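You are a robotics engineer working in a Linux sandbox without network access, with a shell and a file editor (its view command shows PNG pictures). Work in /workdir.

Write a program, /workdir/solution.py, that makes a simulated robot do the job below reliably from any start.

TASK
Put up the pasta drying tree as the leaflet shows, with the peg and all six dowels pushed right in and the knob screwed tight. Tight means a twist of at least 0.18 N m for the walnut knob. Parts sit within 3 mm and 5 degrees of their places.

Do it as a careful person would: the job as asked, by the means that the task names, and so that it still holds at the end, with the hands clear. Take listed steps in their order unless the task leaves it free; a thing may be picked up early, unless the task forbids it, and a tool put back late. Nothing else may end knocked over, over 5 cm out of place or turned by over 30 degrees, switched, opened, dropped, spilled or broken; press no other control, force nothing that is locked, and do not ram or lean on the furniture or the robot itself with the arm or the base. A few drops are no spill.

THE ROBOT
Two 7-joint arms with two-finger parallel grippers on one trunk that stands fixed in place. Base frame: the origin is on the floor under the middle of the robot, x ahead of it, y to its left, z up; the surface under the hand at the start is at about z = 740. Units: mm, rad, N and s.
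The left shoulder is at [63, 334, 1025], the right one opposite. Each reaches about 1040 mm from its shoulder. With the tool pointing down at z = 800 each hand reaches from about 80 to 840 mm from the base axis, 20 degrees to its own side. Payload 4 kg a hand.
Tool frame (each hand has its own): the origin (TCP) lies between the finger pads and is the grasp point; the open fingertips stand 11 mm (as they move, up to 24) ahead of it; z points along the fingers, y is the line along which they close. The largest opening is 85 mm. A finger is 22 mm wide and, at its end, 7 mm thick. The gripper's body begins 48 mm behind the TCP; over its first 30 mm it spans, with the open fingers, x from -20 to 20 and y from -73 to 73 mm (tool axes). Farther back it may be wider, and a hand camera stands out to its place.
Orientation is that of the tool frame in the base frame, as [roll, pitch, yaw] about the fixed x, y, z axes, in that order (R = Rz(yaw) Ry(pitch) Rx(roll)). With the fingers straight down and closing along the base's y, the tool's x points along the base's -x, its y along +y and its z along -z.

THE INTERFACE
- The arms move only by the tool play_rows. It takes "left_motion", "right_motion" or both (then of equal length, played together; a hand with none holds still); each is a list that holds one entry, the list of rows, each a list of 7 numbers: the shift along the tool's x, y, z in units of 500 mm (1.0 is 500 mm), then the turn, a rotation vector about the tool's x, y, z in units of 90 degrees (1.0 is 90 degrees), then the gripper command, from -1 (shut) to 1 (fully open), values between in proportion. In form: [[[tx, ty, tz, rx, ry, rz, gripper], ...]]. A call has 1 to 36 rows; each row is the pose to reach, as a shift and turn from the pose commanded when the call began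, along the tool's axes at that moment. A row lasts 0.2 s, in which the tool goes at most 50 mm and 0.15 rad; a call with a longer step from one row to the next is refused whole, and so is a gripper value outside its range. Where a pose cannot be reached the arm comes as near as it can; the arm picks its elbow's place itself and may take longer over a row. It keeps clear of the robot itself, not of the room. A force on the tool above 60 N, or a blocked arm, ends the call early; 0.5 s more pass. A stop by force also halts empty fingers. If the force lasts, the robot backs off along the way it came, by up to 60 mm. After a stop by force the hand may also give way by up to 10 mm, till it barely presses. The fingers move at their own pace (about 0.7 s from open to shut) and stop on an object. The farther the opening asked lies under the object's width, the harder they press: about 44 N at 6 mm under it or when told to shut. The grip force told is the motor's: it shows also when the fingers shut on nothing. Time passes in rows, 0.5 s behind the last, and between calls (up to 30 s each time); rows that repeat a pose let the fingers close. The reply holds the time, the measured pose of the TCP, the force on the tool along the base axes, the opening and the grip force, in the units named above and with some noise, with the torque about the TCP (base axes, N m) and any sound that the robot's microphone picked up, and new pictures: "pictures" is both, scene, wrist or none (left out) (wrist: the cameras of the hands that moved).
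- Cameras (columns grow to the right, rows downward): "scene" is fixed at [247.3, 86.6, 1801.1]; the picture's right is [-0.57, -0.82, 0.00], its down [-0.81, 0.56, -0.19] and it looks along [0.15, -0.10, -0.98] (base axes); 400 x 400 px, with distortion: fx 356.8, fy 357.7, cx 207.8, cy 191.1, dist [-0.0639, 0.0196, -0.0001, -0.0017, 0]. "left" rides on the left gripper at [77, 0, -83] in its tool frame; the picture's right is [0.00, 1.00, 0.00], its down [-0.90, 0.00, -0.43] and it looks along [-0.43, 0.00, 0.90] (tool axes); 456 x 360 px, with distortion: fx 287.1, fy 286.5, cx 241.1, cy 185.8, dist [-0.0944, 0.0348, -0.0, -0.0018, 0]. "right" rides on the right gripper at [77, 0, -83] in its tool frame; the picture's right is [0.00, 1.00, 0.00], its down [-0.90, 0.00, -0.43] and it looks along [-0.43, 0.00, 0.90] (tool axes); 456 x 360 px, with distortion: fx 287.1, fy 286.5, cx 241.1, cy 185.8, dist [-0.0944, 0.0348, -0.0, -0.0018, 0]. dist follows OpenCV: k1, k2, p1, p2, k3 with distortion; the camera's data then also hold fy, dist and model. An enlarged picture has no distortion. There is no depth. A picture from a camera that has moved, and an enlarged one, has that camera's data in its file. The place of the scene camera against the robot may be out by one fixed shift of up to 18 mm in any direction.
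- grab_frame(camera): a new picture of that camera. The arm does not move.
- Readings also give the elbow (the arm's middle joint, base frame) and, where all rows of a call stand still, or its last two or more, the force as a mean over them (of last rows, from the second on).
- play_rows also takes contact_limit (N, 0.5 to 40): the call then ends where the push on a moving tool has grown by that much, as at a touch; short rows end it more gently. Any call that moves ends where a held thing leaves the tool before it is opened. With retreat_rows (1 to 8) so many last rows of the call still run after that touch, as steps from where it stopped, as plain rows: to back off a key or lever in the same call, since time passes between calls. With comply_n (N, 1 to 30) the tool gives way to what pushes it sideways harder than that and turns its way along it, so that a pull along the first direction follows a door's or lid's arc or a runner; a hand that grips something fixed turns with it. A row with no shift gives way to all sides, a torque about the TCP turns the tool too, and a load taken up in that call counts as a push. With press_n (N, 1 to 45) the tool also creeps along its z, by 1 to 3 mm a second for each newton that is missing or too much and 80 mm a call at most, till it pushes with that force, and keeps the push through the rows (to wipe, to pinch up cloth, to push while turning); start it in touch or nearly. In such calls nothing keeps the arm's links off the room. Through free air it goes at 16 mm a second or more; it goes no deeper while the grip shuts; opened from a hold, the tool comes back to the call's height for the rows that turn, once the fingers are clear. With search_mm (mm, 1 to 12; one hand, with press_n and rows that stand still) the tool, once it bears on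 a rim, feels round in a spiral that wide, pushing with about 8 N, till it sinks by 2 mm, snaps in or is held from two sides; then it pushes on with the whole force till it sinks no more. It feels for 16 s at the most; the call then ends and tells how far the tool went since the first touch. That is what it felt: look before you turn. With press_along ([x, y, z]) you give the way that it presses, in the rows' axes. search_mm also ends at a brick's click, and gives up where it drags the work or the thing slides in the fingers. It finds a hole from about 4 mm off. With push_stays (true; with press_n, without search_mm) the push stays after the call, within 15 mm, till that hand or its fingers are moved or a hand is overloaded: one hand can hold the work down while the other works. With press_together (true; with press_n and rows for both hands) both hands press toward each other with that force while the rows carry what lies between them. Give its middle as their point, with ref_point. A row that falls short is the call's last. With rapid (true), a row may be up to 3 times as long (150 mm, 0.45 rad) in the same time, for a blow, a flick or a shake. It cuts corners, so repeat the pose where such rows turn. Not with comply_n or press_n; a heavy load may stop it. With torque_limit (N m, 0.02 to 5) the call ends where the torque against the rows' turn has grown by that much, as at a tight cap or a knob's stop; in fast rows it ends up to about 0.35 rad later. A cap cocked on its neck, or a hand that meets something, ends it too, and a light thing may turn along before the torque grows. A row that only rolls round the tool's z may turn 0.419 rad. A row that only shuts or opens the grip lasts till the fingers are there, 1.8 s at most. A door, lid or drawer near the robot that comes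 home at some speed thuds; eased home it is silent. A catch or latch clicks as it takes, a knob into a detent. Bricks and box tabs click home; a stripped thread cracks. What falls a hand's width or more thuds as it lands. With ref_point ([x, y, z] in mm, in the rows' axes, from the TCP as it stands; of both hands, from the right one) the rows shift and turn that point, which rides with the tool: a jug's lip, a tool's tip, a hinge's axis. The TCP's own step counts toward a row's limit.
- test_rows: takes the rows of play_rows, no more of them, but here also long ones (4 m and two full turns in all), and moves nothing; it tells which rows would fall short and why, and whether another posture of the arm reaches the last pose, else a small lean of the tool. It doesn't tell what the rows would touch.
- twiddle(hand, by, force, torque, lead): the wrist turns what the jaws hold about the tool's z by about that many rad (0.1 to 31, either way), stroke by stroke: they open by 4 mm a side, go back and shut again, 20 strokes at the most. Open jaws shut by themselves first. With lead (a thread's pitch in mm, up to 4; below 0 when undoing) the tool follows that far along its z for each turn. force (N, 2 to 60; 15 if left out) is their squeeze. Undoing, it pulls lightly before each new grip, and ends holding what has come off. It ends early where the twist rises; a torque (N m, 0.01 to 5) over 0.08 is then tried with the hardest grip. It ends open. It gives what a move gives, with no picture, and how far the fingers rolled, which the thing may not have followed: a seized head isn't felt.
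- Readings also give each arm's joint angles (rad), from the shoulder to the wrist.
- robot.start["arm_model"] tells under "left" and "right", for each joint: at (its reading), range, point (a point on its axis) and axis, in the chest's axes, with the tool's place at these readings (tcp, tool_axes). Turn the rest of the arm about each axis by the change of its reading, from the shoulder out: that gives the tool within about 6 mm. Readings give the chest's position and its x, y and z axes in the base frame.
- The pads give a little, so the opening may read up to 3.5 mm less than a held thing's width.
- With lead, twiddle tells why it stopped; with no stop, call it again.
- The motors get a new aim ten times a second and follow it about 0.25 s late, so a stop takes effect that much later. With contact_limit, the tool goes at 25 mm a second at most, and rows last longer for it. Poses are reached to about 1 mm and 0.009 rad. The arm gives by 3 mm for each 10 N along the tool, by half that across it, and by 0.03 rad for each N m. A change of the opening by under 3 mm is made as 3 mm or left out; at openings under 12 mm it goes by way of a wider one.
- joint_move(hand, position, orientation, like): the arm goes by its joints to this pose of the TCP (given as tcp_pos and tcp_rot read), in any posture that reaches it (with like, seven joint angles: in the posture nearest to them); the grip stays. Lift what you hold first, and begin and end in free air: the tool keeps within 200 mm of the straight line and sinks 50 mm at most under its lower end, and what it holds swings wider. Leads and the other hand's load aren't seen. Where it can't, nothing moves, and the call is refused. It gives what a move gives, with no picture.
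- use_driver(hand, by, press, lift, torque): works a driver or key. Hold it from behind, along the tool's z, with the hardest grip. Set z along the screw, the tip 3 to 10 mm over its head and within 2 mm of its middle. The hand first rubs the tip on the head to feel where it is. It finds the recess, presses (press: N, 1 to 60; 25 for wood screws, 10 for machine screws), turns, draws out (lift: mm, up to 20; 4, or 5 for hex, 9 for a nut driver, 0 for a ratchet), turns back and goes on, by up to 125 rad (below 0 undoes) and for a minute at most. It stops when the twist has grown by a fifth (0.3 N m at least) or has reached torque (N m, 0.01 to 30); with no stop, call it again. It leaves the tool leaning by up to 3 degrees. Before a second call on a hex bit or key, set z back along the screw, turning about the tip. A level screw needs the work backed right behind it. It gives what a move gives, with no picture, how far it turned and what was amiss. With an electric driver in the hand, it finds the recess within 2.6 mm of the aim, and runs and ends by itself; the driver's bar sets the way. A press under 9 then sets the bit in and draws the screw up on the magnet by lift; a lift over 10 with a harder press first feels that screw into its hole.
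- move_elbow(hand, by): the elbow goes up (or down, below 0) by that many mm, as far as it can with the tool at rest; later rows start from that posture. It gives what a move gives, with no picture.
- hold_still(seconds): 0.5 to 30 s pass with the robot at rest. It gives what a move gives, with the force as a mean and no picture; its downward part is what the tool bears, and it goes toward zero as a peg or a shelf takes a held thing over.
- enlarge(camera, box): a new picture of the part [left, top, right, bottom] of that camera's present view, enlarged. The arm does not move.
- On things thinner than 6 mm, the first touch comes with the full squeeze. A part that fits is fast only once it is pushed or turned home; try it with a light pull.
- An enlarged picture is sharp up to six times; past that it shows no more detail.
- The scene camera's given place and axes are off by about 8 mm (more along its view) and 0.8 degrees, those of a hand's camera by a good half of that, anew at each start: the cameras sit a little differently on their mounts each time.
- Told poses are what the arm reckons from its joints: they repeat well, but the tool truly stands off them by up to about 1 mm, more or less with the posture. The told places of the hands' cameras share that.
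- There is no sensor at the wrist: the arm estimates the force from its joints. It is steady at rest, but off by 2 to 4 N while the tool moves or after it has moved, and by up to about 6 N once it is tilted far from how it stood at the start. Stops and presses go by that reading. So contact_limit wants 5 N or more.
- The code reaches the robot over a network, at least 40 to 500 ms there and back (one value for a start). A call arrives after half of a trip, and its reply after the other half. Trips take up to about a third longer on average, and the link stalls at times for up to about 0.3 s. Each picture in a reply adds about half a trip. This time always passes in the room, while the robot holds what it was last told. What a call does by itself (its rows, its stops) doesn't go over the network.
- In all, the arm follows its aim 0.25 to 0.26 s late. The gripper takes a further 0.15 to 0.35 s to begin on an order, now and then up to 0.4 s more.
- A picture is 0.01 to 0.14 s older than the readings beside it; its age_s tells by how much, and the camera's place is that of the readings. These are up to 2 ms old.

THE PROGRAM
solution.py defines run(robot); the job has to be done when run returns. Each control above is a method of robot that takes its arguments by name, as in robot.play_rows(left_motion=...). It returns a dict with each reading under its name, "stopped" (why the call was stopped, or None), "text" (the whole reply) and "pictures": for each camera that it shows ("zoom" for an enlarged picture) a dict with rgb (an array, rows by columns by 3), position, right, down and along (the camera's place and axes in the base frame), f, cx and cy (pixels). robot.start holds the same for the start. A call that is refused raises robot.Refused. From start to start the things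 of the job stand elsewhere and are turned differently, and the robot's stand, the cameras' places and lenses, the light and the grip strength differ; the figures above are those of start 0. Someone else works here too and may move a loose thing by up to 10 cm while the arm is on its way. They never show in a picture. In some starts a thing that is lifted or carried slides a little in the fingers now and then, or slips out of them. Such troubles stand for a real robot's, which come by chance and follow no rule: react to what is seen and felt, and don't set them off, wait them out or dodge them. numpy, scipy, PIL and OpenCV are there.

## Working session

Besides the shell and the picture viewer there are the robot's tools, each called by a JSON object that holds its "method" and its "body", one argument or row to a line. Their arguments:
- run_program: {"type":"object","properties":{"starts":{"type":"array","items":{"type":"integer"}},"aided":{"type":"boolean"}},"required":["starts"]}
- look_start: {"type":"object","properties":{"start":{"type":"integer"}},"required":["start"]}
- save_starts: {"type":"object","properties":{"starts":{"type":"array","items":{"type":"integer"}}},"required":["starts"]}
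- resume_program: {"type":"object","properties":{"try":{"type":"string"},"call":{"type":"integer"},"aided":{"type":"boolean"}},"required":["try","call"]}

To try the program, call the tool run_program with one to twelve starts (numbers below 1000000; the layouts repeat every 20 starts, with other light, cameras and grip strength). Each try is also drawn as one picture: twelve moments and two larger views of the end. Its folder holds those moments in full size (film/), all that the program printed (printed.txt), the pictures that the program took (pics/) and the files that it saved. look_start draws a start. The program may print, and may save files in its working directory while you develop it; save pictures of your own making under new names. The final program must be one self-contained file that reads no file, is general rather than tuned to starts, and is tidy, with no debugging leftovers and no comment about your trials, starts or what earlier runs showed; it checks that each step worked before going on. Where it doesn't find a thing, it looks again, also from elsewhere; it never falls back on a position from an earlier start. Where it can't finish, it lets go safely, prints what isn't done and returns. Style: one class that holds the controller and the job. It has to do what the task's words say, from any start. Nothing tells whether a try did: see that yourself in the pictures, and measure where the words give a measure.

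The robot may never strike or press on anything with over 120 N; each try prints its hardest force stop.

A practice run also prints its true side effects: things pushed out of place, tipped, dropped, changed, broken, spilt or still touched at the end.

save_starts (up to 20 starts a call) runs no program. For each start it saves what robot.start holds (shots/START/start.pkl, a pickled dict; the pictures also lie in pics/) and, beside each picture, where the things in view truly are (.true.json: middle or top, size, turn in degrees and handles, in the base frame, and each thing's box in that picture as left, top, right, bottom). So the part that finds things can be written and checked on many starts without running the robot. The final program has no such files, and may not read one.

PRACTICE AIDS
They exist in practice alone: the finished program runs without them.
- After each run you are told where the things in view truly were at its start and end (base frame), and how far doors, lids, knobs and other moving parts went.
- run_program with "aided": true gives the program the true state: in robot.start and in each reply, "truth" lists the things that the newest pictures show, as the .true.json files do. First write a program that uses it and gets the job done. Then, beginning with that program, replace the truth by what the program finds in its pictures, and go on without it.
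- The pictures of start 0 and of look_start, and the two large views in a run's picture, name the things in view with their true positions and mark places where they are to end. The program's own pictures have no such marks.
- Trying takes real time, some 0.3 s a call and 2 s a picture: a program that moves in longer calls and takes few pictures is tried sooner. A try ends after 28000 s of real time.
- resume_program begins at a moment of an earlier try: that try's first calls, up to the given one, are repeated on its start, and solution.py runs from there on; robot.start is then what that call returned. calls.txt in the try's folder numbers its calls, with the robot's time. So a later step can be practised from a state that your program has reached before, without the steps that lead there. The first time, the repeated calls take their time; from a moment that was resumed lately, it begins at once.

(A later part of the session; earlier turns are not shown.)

View /workdir/view/a.png

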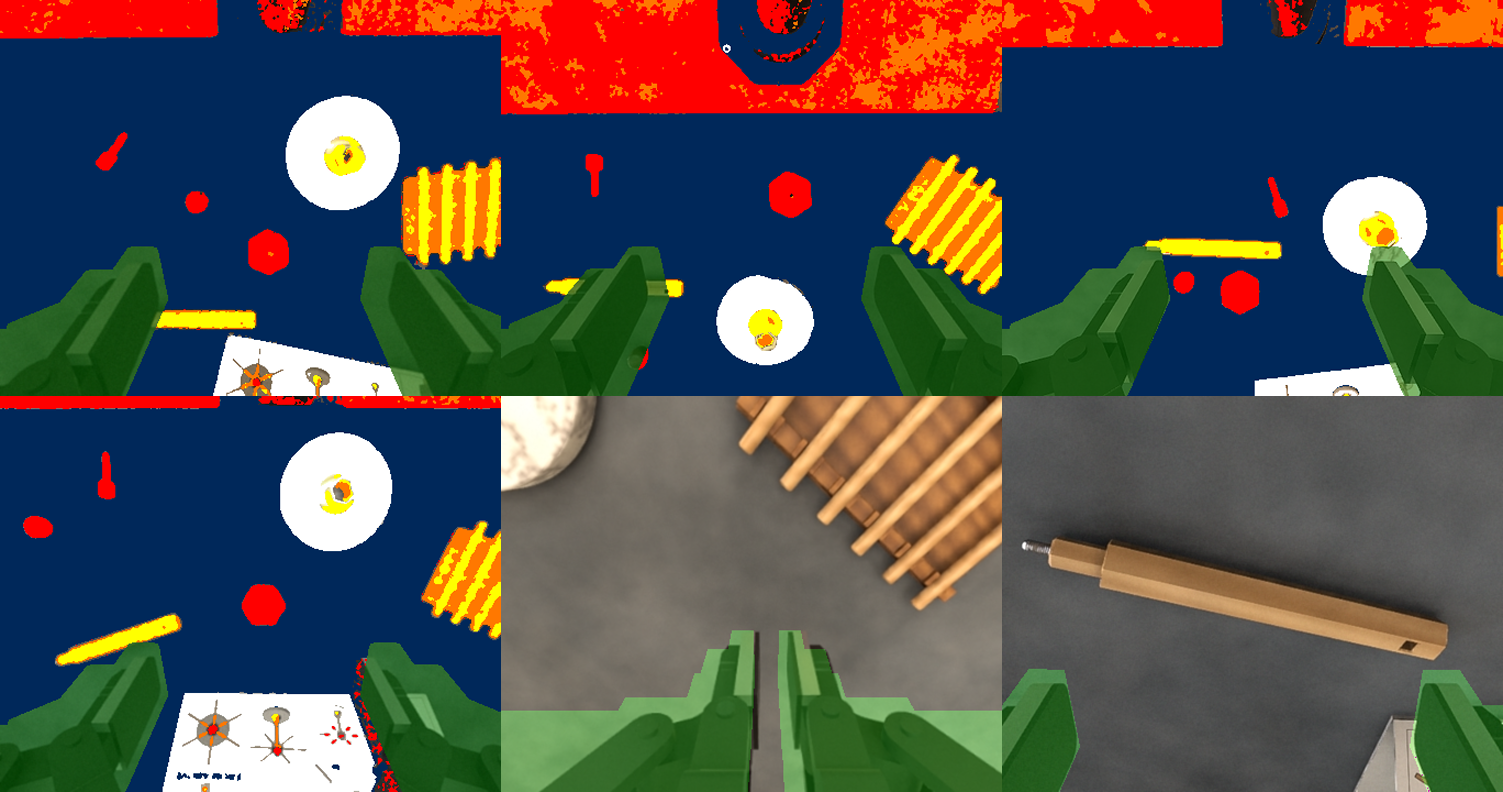

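```bash
cd /workdir && ls -la . src && cat src/a_geom.py
```

```text
.:
total 120
drwxr-xr-x  8 agent agent  4096 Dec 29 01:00 .
drwxr-xr-x 22 root  root   4096 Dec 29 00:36 ..
-rw-r--r--  1 agent agent  1412 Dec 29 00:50 d1.py
-rw-r--r--  1 agent agent  2212 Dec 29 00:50 d2.py
-rw-r--r--  1 agent agent   587 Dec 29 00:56 d3.py
-rw-r--r--  1 agent agent  1414 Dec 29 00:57 d4.py
-rw-r--r--  1 agent agent   980 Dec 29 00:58 d5.py
-rw-r--r--  1 agent agent  3316 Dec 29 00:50 dims.py
-rw-r--r--  1 agent agent   228 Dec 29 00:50 he7.pkl
-rw-r--r--  1 agent agent   998 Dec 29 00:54 ik2.py
-rw-r--r--  1 agent agent  1860 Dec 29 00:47 kin.py
-rw-r--r--  1 agent agent 14372 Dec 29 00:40 layouts.txt
-rw-r--r--  1 agent agent   650 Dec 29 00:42 mont.py
drwxr-xr-x  2 agent agent  4096 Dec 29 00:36 pics
-rw-r--r--  1 agent agent  2852 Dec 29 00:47 probe2.py
-rw-r--r--  1 agent agent  1487 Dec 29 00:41 probe_base.py
drwxr-xr-x 11 agent agent  4096 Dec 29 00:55 runs
drwxr-xr-x 22 agent agent  4096 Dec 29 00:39 shots
-rw-r--r--  1 agent agent  7304 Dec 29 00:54 solution.py
drwxr-xr-x  2 agent agent  4096 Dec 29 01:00 src
drwxr-xr-x  3 agent agent  4096 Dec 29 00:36 start0
-rw-r--r--  1 agent agent  2181 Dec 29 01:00 t1.py
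drwxr-xr-x  2 agent agent  4096 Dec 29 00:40 view
-rw-r--r--  1 agent agent  4236 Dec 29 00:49 vis.py

src:
total 28
drwxr-xr-x 2 agent agent  4096 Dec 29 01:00 .
drwxr-xr-x 8 agent agent  4096 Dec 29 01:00 ..
-rw-r--r-- 1 agent agent 18222 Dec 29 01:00 a_geom.py
"""Puts up the pasta drying tree: post, peg, head, knob and six dowels, in the leaflet's order.

Poses are 4 x 4 matrices in the base frame; lengths are in mm. Parts are found by colour and then
measured by fitting the edges of their models to enlarged pictures of the hand cameras.
"""
from types import SimpleNamespace as Record

import cv2
import numpy as np
from scipy.optimize import least_squares
from scipy.spatial import cKDTree
from scipy.spatial.transform import Rotation

# ---------------------------------------------------------------- poses

EYE = np.eye(4)
UP = np.array([0.0, 0.0, 1.0])
norm = np.linalg.norm
inv = np.linalg.inv


def rotation(vector):
    return cv2.Rodrigues(np.asarray(vector, float))[0]


def rotvec(matrix):
    return Rotation.from_matrix(matrix[:3, :3]).as_rotvec()


def frame(origin=(0, 0, 0), axes=EYE):
    pose = np.eye(4)
    pose[:3, :3], pose[:3, 3] = axes[:3, :3], origin
    return pose


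def shift(x=0.0, y=0.0, z=0.0):
    return frame((x, y, z))


def turn(axis, degrees):
    return frame(axes=rotation(np.eye(3)["xyz".index(axis)] * np.radians(degrees)))


def twist(six):
    return frame(six[:3], rotation(six[3:6]))


def moved(pose, points):
    return np.asarray(points, float) @ pose[:3, :3].T + pose[:3, 3]


def facing(heading, tilt=0.0):
    """Tool axes: fingers down, leaning towards the heading by tilt, with the camera behind them."""
    return turn("z", heading) @ turn("y", 180 - tilt)


def bearing(vector):
    return np.degrees(np.arctan2(vector[1], vector[0]))


def wrapped(degrees, period=360):
    return (degrees + period / 2) % period - period / 2


def gap(a, b):
    """Distance (mm) and angle (degrees) between two poses."""
    return norm(a[:3, 3] - b[:3, 3]), np.degrees(norm(rotvec(inv(a) @ b)))


def between(a, b, share):
    return frame(a[:3, 3] + share * (b[:3, 3] - a[:3, 3]), a[:3, :3] @ rotation(share * rotvec(inv(a) @ b)))


# ---------------------------------------------------------------- shapes


def solid(sides, profile, at=EYE, hole=False, rings=None):
    """A prism (or, with no sides, a turned body) along z. The profile lists (z, radius to the surface);
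    rings are the profile's corners that show as sharp edges."""
    z, r = np.array(profile, float).T
    return Record(sides=sides, z=z, r=r, at=at, back=inv(at), hole=hole,
                  rings=range(len(z)) if rings is None else rings)


def block(low, high, at=EYE):
    low, high = np.array(low, float), np.array(high, float)
    return solid(4, [(-1, 1), (1, 1)], at @ frame((low + high) / 2, np.diag((high - low) / 2)))


def placed(shape, pose):
    return [solid(s.sides, np.c_[s.z, s.r], pose @ s.at, s.hole, s.rings) for s in shape]


ACROSS = turn("y", 90)
FOOT = [solid(0, [(0, 80), (23.9, 80), (25.8, 78.1)], rings=[1]),
        solid(0, [(25.8, 27), (27.2, 27)], rings=[]),
        solid(6, [(25.8, 15.5), (66, 15.5)], rings=[1]),
        solid(6, [(26, 11.25), (64, 11.25), (66, 13.25), (67, 13.25)], hole=True, rings=[1, 2]),
        solid(4, [(-17, 4.8), (-15.5, 4.8), (-14, 3.4), (14, 3.4), (15.5, 4.8), (17, 4.8)],
              shift(z=47) @ ACROSS, hole=True, rings=[1, 4])]
POST = [solid(6, [(0, 9.5), (1.5, 11), (189.4, 11), (190, 10.4)]),
        solid(6, [(190, 7), (214, 7), (215.5, 5.5)]),
        solid(0, [(215.5, 2.8), (228, 2.8)], rings=[]),
        solid(4, [(-12, 4.5), (-11, 4.5), (-10.2, 3.7), (10.2, 3.7), (11, 4.5), (12, 4.5)],
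              shift(z=21) @ ACROSS, hole=True, rings=[1, 2, 3, 4])]
PEG = [solid(4, [(-22, 6.8), (-20.8, 8), (-0.5, 8), (0, 7.5)], rings=[0, 1, 2]),
       solid(4, [(0, 3.25), (38.7, 3.25), (40, 1.95)], rings=[1, 2])]
HEAD = [solid(6, [(0, 27.8), (1.2, 29), (24.8, 29), (26, 27.8)]),
        solid(6, [(-1, 8.75), (0, 8.75), (1.5, 7.25), (24.5, 7.25), (26, 8.75), (27, 8.75)],
              hole=True, rings=[1, 2, 3, 4])]
HEAD += [solid(0, [(11, 5.1), (27.8, 5.1), (29, 6.35), (30, 6.35)], shift(z=13) @ turn("z", 60 * k) @ ACROSS,
               hole=True, rings=[1, 2]) for k in range(6)]
KNOB = [solid(0, [(0, 12), (3, 12), (7.3, 14.9), (21.6, 14.9), (25.1, 13.5), (28, 8), (29, 0.1)], rings=[])]
DOWEL = [solid(0, [(-75, 4), (-74, 5), (74, 5), (75, 4)], rings=[])]
REST = [block((-60, -105, 0), (60, 105, 16))]
LEAFLET = [block((0, -210, 0), (4, 210, 297), turn("y", 27)), block((130, -210, 0), (193, 210, 100))]


def within(body, points, skin):
    local = moved(body.back, points)
    if body.sides:
        angle = np.arange(body.sides // 2) * 2 * np.pi / body.sides
        radius = np.abs(local[..., :2] @ np.array([np.cos(angle), np.sin(angle)])).max(-1)
    else:
        radius = np.hypot(local[..., 0], local[..., 1])
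    z = local[..., 2]
    return (z > body.z[0] + skin) & (z < body.z[-1] - skin) & (radius < np.interp(z, body.z, body.r) - skin)


def inside(shape, points):
    found = np.any([within(s, points, 0.02) for s in shape if not s.hole], 0)
    for body in shape:
        if body.hole and found.any():
            found[found] = ~within(body, points[found], -0.02)
    return found


def corners(body, count=96):
    """The body's rings of corners, as an array (rings, corners, 3)."""
    n = body.sides or count
    angle = (np.arange(n) + 0.5) * 2 * np.pi / n
    ring = np.c_[np.cos(angle), np.sin(angle), 0 * angle] / np.cos(np.pi / n) ** (1 if body.sides else 0.5)
    return moved(body.at, ring * body.r[:, None, None] + UP * body.z[:, None, None])


def extent(shape):
    return np.vstack([corners(s, 16).reshape(-1, 3) for s in shape if not s.hole])


def spaced(starts, ends, step):
    """Evenly spaced points on a set of segments, with their directions."""
    length = norm(ends - starts, axis=1)
    total = np.cumsum(length)
    along = np.arange(step / 2, total[-1], step)
    k = np.searchsorted(total, along)
    direction = (ends - starts)[k] / length[k, None]
    return ends[k] - direction * (total[k] - along)[:, None], direction


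def outline(shape, camera, step):
    """Points and directions on all edges of a placed shape that the camera could see."""
    starts, ends = [], []
    for body in shape:
        rings = corners(body)
        loops = [rings[k] for k in body.rings]
        if body.sides and not body.hole:
            starts.append(rings[:-1].reshape(-1, 3))
            ends.append(rings[1:].reshape(-1, 3))
        elif not body.hole:
            points = rings.reshape(-1, 3)
            local = moved(inv(camera), points)
            flat = 1000 * local[:, :2] / np.maximum(local[:, 2:], 5)
            loops.append(points[cv2.convexHull(flat.astype(np.float32), returnPoints=False)[:, 0]])
        starts += loops
        ends += [np.roll(loop, 1, 0) for loop in loops]
    return spaced(np.vstack(starts), np.vstack(ends), step)


def surface(shape, step=7.0):
    """A cloud of points on the outside of a placed shape."""
    cloud = []
    for body in shape:
        if not body.hole:
            rings = corners(body, 48)
            rings = np.concatenate([0 * rings[:1] + rings[0].mean(0), rings, 0 * rings[:1] + rings[-1].mean(0)])
            for a, b in zip(rings[:-1], rings[1:]):
                for share in np.linspace(0, 1, int(norm(b - a, axis=1).max() / step) + 2):
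                    loop = a + share * (b - a)
                    cloud.append(spaced(loop, np.roll(loop, 1, 0), step)[0])
    return np.vstack(cloud)


# ---------------------------------------------------------------- the robot's own shape

SIDE = {"left": 1, "right": -1}
JOINT_SIGNS = {"left": np.array([-1, 1, 1, 1, 1, 1, 1]), "right": np.array([1, 1, -1, 1, -1, 1, -1])}
JOINT_RANGE = np.array([3.054, 2.199, 3.054, 2.53, 3.054, 2.042, 3.054])
UPPER_ARM, FOREARM, HAND = 420.8, 314.3, 309.5


def shoulder(hand):
    return np.array([60.0, 335.0 * SIDE[hand], 1025.0])


def forward(hand, joints):
    """The tool's pose, the elbow and the wrist at these joint angles."""
    angle, axes, points = joints * JOINT_SIGNS[hand], np.eye(3), [shoulder(hand)]
    for k, length in enumerate((UPPER_ARM, FOREARM, HAND)):
        axes = axes @ rotation((0, 0, angle[2 * k])) @ rotation((0, angle[2 * k + 1], 0))
        points.append(points[-1] + length * axes[:, 2])
    return frame(points[3], axes @ rotation((0, 0, angle[6] + np.pi))), points[1], points[2]


def inverse(hand, pose, swivel):
    """Joint angles for a tool pose, with the elbow swung outwards by swivel degrees; None if out of reach."""
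    span = pose[:3, 3] - HAND * pose[:3, 2] - shoulder(hand)
    reach = norm(span)
    if not 250 < reach < UPPER_ARM + FOREARM - 4:
        return None
    line = span / reach
    along = (UPPER_ARM ** 2 - FOREARM ** 2 + reach ** 2) / (2 * reach)
    rise = rotation(-line * SIDE[hand] * np.radians(swivel)) @ (UP - line * line[2])
    elbow = along * line + np.sqrt(UPPER_ARM ** 2 - along ** 2) * rise / norm(rise)
    angles, axes = [], np.eye(3)
    for link in (elbow, span - elbow, pose[:3, 2]):
        x, y, z = axes.T @ link
        angles += [np.arctan2(y, x), np.arctan2(np.hypot(x, y), z)]
        axes = axes @ rotation((0, 0, angles[-2])) @ rotation((0, angles[-1], 0))
    return np.r_[angles, np.radians(bearing(-axes.T @ pose[:3, 0]))] * JOINT_SIGNS[hand]


def fingertip(opening):
    """How far the fingertips stand ahead of the TCP."""
    return np.sqrt(57.15 ** 2 - (opening / 2 - 5.1) ** 2) - 32.0


def fingers(opening):
    """Blocks round the fingers and their links, in the tool frame."""
    y, tip = opening / 2, fingertip(opening)
    lean = np.degrees(np.arcsin((y - 5.1) / 57.15))
    one = [block((-11.8, y, tip - 39), (11.8, y + 8.5, tip + 0.8)),
           block((-14.5, y + 2, tip - 56), (14.5, y + 15, tip - 16)),
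           block((-14.5, y + 8, tip - 62), (14.5, y + 34, tip - 40)),
           block((-20.5, -7, -60), (20.5, 7, 7), shift(0, y + 7.6, tip - 44) @ turn("x", -lean)),
           block((-14.5, y + 20, -75), (14.5, 78, tip - 45))]
    return one + placed(one, turn("z", 180))


def hand_balls(opening):
    """Balls (x, y, z, radius) round the hand, in the tool frame."""
    y, tip = opening / 2, fingertip(opening)
    half = [(x, y + 4, tip - z, 5.5) for x in (-6, 6) for z in (5.5, 14)]
    half += [(0, y + 9, tip - 27, 13), (0, y + 10, tip - 44, 19), (0, y + 22, tip - 52, 16),
             (0, 42 + y / 4, -56, 19), (0, 20, -68, 22), (60, 25, -145, 27)]
    middle = [(0, 0, z, 42) for z in range(-115, -290, -32)]
    middle += [(-40, 0, -88, 21), (-40, 0, -108, 21), (85, 0, -95, 24), (55, 0, -112, 15)]
    return np.vstack([half, np.array(half) * [1, -1, 1, 1], middle])


def ball_chain(a, b, radius):
    count = int(norm(np.subtract(b, a)) / radius) + 2
    return np.c_[np.linspace(a, b, count), np.full(count, float(radius))]


def ball_gap(a, b):
    return (norm(a[:, None, :3] - b[:, :3], axis=2) - a[:, 3:] - b[:, 3]).min()


# ---------------------------------------------------------------- pictures

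WIDTH, HEIGHT = 456, 360
RAY_STEPS = np.r_[0.0, 0.3 * 1.25 ** np.arange(20), np.arange(26, 190, 5)]


def pixels(view, points):
    local = moved(inv(view.camera), points)
    return local[..., :2] / np.maximum(local[..., 2:], 5) * view.f + view.centre


def on_level(view, uv, z):
    """Where the rays through these pixels meet the level z."""
    flat = (np.asarray(uv, float) - view.centre) / view.f
    rays = np.concatenate([flat, np.ones_like(flat[..., :1])], -1) @ view.camera[:3, :3].T
    return view.camera[:3, 3] + rays * (z - view.camera[2, 3]) / np.minimum(rays[..., 2:], -0.05)


def silhouette(view, shape):
    mask = np.zeros((HEIGHT, WIDTH), np.uint8)
    for body in shape:
        if not body.hole:
            uv = np.clip(pixels(view, corners(body, 24).reshape(-1, 3)), -5000, 5000)
            cv2.fillConvexPoly(mask, cv2.convexHull(uv.round().astype(np.int32)), 1)
    return mask


def grown(mask, size):
    return cv2.dilate(mask.astype(np.uint8), cv2.getStructuringElement(cv2.MORPH_ELLIPSE, (size, size))) > 0


def tones(rgb):
    """Redness, yellowness and lightness of each pixel, on a log scale."""
    log = np.log(cv2.GaussianBlur(rgb.astype(np.float32), (0, 0), 1.0) + 6)
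    return np.dstack([log[..., 0] - log[..., 1], log[..., 1] - log[..., 2], log[..., 1]])


def materials(view):
    """Masks of the materials in a picture, told by their colours against that of the table."""
    red, yellow, light = np.moveaxis(view.tones, 2, 0)
    wood = (red > 0.11) & (yellow > 0.17) & (yellow > 0.6 * red)
    masks = {"beech": wood & (yellow > 1.28 * red) & (light > -0.1), "wood": wood,
             "walnut": (red > 0.07) & (yellow < 0.6 * red) & (light < 0.4),
             "marble": (light > 0.42) & (red < 0.13) & (yellow < 0.17),
             "table": (abs(red) < 0.06) & (abs(yellow) < 0.08) & (light < 0.42) & (light > -0.8)}
    return {name: mask & ~view.blind for name, mask in masks.items()}


def blobs(view, mask, level):
    """The patches of a mask, with their holes filled, measured as if they lay at this level."""
    mask = cv2.morphologyEx(mask.astype(np.uint8), cv2.MORPH_OPEN, np.ones((2, 2), np.uint8), anchor=(0, 0))
    mask = cv2.morphologyEx(mask, cv2.MORPH_CLOSE, np.ones((3, 3), np.uint8))
    rim = grown(np.pad(view.blind[1:-1, 1:-1], 1, constant_values=True), 5)
    found = []
    for contour in cv2.findContours(mask, cv2.RETR_EXTERNAL, cv2.CHAIN_APPROX_NONE)[0]:
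        if len(contour) >= 16:
            uv = contour[:, 0]
            edge = on_level(view, uv, level)[:, :2].astype(np.float32)
            m = cv2.moments(edge)
            if m["m00"] > 120:
                size = cv2.minAreaRect(edge)[1]
                found.append(Record(middle=np.array([m["m10"] / m["m00"], m["m01"] / m["m00"], level]),
                                    heading=np.degrees(np.arctan2(2 * m["mu11"], m["mu20"] - m["mu02"]) / 2),
                                    area=m["m00"], length=max(size), width=min(size), edge=edge, contour=contour,
                                    whole=not rim[uv[:, 1], uv[:, 0]].any()))
    return found


def edge_peaks(view, uv, normals, reach):
    """Offsets along the normals, and strengths (0 to 1), of the colour edges near these pixels."""
    offsets = np.arange(-reach - 2, reach + 2.01, 0.5)
    tangents = normals[:, ::-1] * [1, -1]
    grid = (uv[:, None, None] + normals[:, None, None] * offsets[:, None, None]
            + tangents[:, None, None] * np.array([-2, 0, 2])[:, None]).reshape(len(uv), -1, 2).astype(np.float32)
    colours = cv2.remap(view.smooth, grid[..., 0], grid[..., 1], cv2.INTER_CUBIC, borderMode=cv2.BORDER_REPLICATE)
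    colours = colours.reshape(len(uv), len(offsets), 3, 3).mean(2)
    slope = norm(colours[:, 2:] - colours[:, :-2], axis=2)
    before, here, after = slope[:, :-2], slope[:, 1:-1], slope[:, 2:]
    strength = np.where((here > before) & (here >= after), here, 0)
    place = offsets[2:-2] + 0.25 * (before - after) / np.minimum(before - 2 * here + after, -1e-6)
    best = np.argsort(-strength, 1)[:, :3 + int(reach / 5)]
    strength = np.take_along_axis(strength, best, 1)
    return np.take_along_axis(place, best, 1), strength ** 2 / (strength ** 2 + 16)


def seen_edges(view, shape, others):
    """The visible edge points of a placed shape, their pixels and their normals in the picture."""
    eye = view.camera[:3, 3]
    depth = norm(extent(shape) - eye, axis=1).mean()
    points, directions = outline(shape, view.camera, 4 * depth / view.f)
    uv = pixels(view, points)
    keep = ((uv > 5) & (uv < [WIDTH - 6, HEIGHT - 6])).all(1)
    for blocker in [shape, view.fingers, *others]:
        rays = (eye - points[keep]) / norm(eye - points[keep], axis=1)[:, None]
        keep[keep] = ~inside(blocker, points[keep, None] + rays[:, None] * RAY_STEPS[:, None]).any(1)
    tangents = pixels(view, points[keep] + 0.1 * directions[keep]) - uv[keep]
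    return points[keep], uv[keep], tangents[:, ::-1] * [1, -1] / (norm(tangents, axis=1)[:, None] + 1e-9)


def fit(shape, views, start, spread, pivot, others=()):
    """Refines the pose of a shape from its edges. spread gives the doubt in the start pose, as shifts and
    turns in the frame pivot. The score is the share of the model's visible edges that the pictures confirm."""
    spread, x = np.array(spread, float), np.zeros(6)
    draws = np.random.default_rng(0).normal(size=(400, 6)) * np.linspace(0, 1.3, 400)[:, None]

    def change(x):
        return pivot @ twist(x * spread) @ inv(pivot)

    def matches(delta, blur):
        error = offset - (delta @ slopes.T)[..., None]
        return strength * np.exp(-0.5 * (error / blur) ** 2)

    def settle(delta, blurs):
        for blur in blurs:
            weights = matches(delta, blur)
            rows, best = np.arange(len(weights)), weights.argmax(1)
            weighted = slopes.T * weights[rows, best] / (8 * blur ** 2)
            delta = np.linalg.solve(weighted @ slopes + np.eye(6), weighted @ offset[rows, best] - x)
        return delta

    for stage in range(3):
        slopes, samples = [], []
        for view in views:
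            points, uv, normals = seen_edges(view, placed(shape, change(x) @ start), others)
            if len(points):
                nudged = [pixels(view, moved(change(x + 1e-3 * d) @ inv(change(x)), points)) for d in np.eye(6)]
                slopes.append(1e3 * ((np.array(nudged) - uv) * normals).sum(2).T)
                samples.append((view, uv, normals))
        if sum(map(len, slopes)) < 20:
            return Record(pose=start, score=0.0, support=-1e3)
        slopes = np.vstack(slopes)
        reach = np.clip(2.5 * np.percentile(norm(slopes, axis=1), 80), 5, 60) if stage == 0 else 5
        offset, strength = (np.vstack(a) for a in zip(*[edge_peaks(*s, reach) for s in samples]))
        if stage == 0:
            order = np.argsort(-matches(draws, reach / 8).max(2).sum(1))[:6]
            tries = [settle(d, np.geomspace(max(reach / 6, 1.5), 1, 14)) for d in draws[order]]
            delta = max(tries, key=lambda d: matches(d, 1.0).max(1).sum() - 2 * d @ d)
        else:
            delta = settle(np.zeros(6), np.geomspace(2.0 / stage, 0.7, 10))
        x = x + delta
    agreement = matches(delta, 0.8).max(1)
    return Record(pose=change(x) @ start, score=agreement.mean(), support=(agreement - 0.4).sum())
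```

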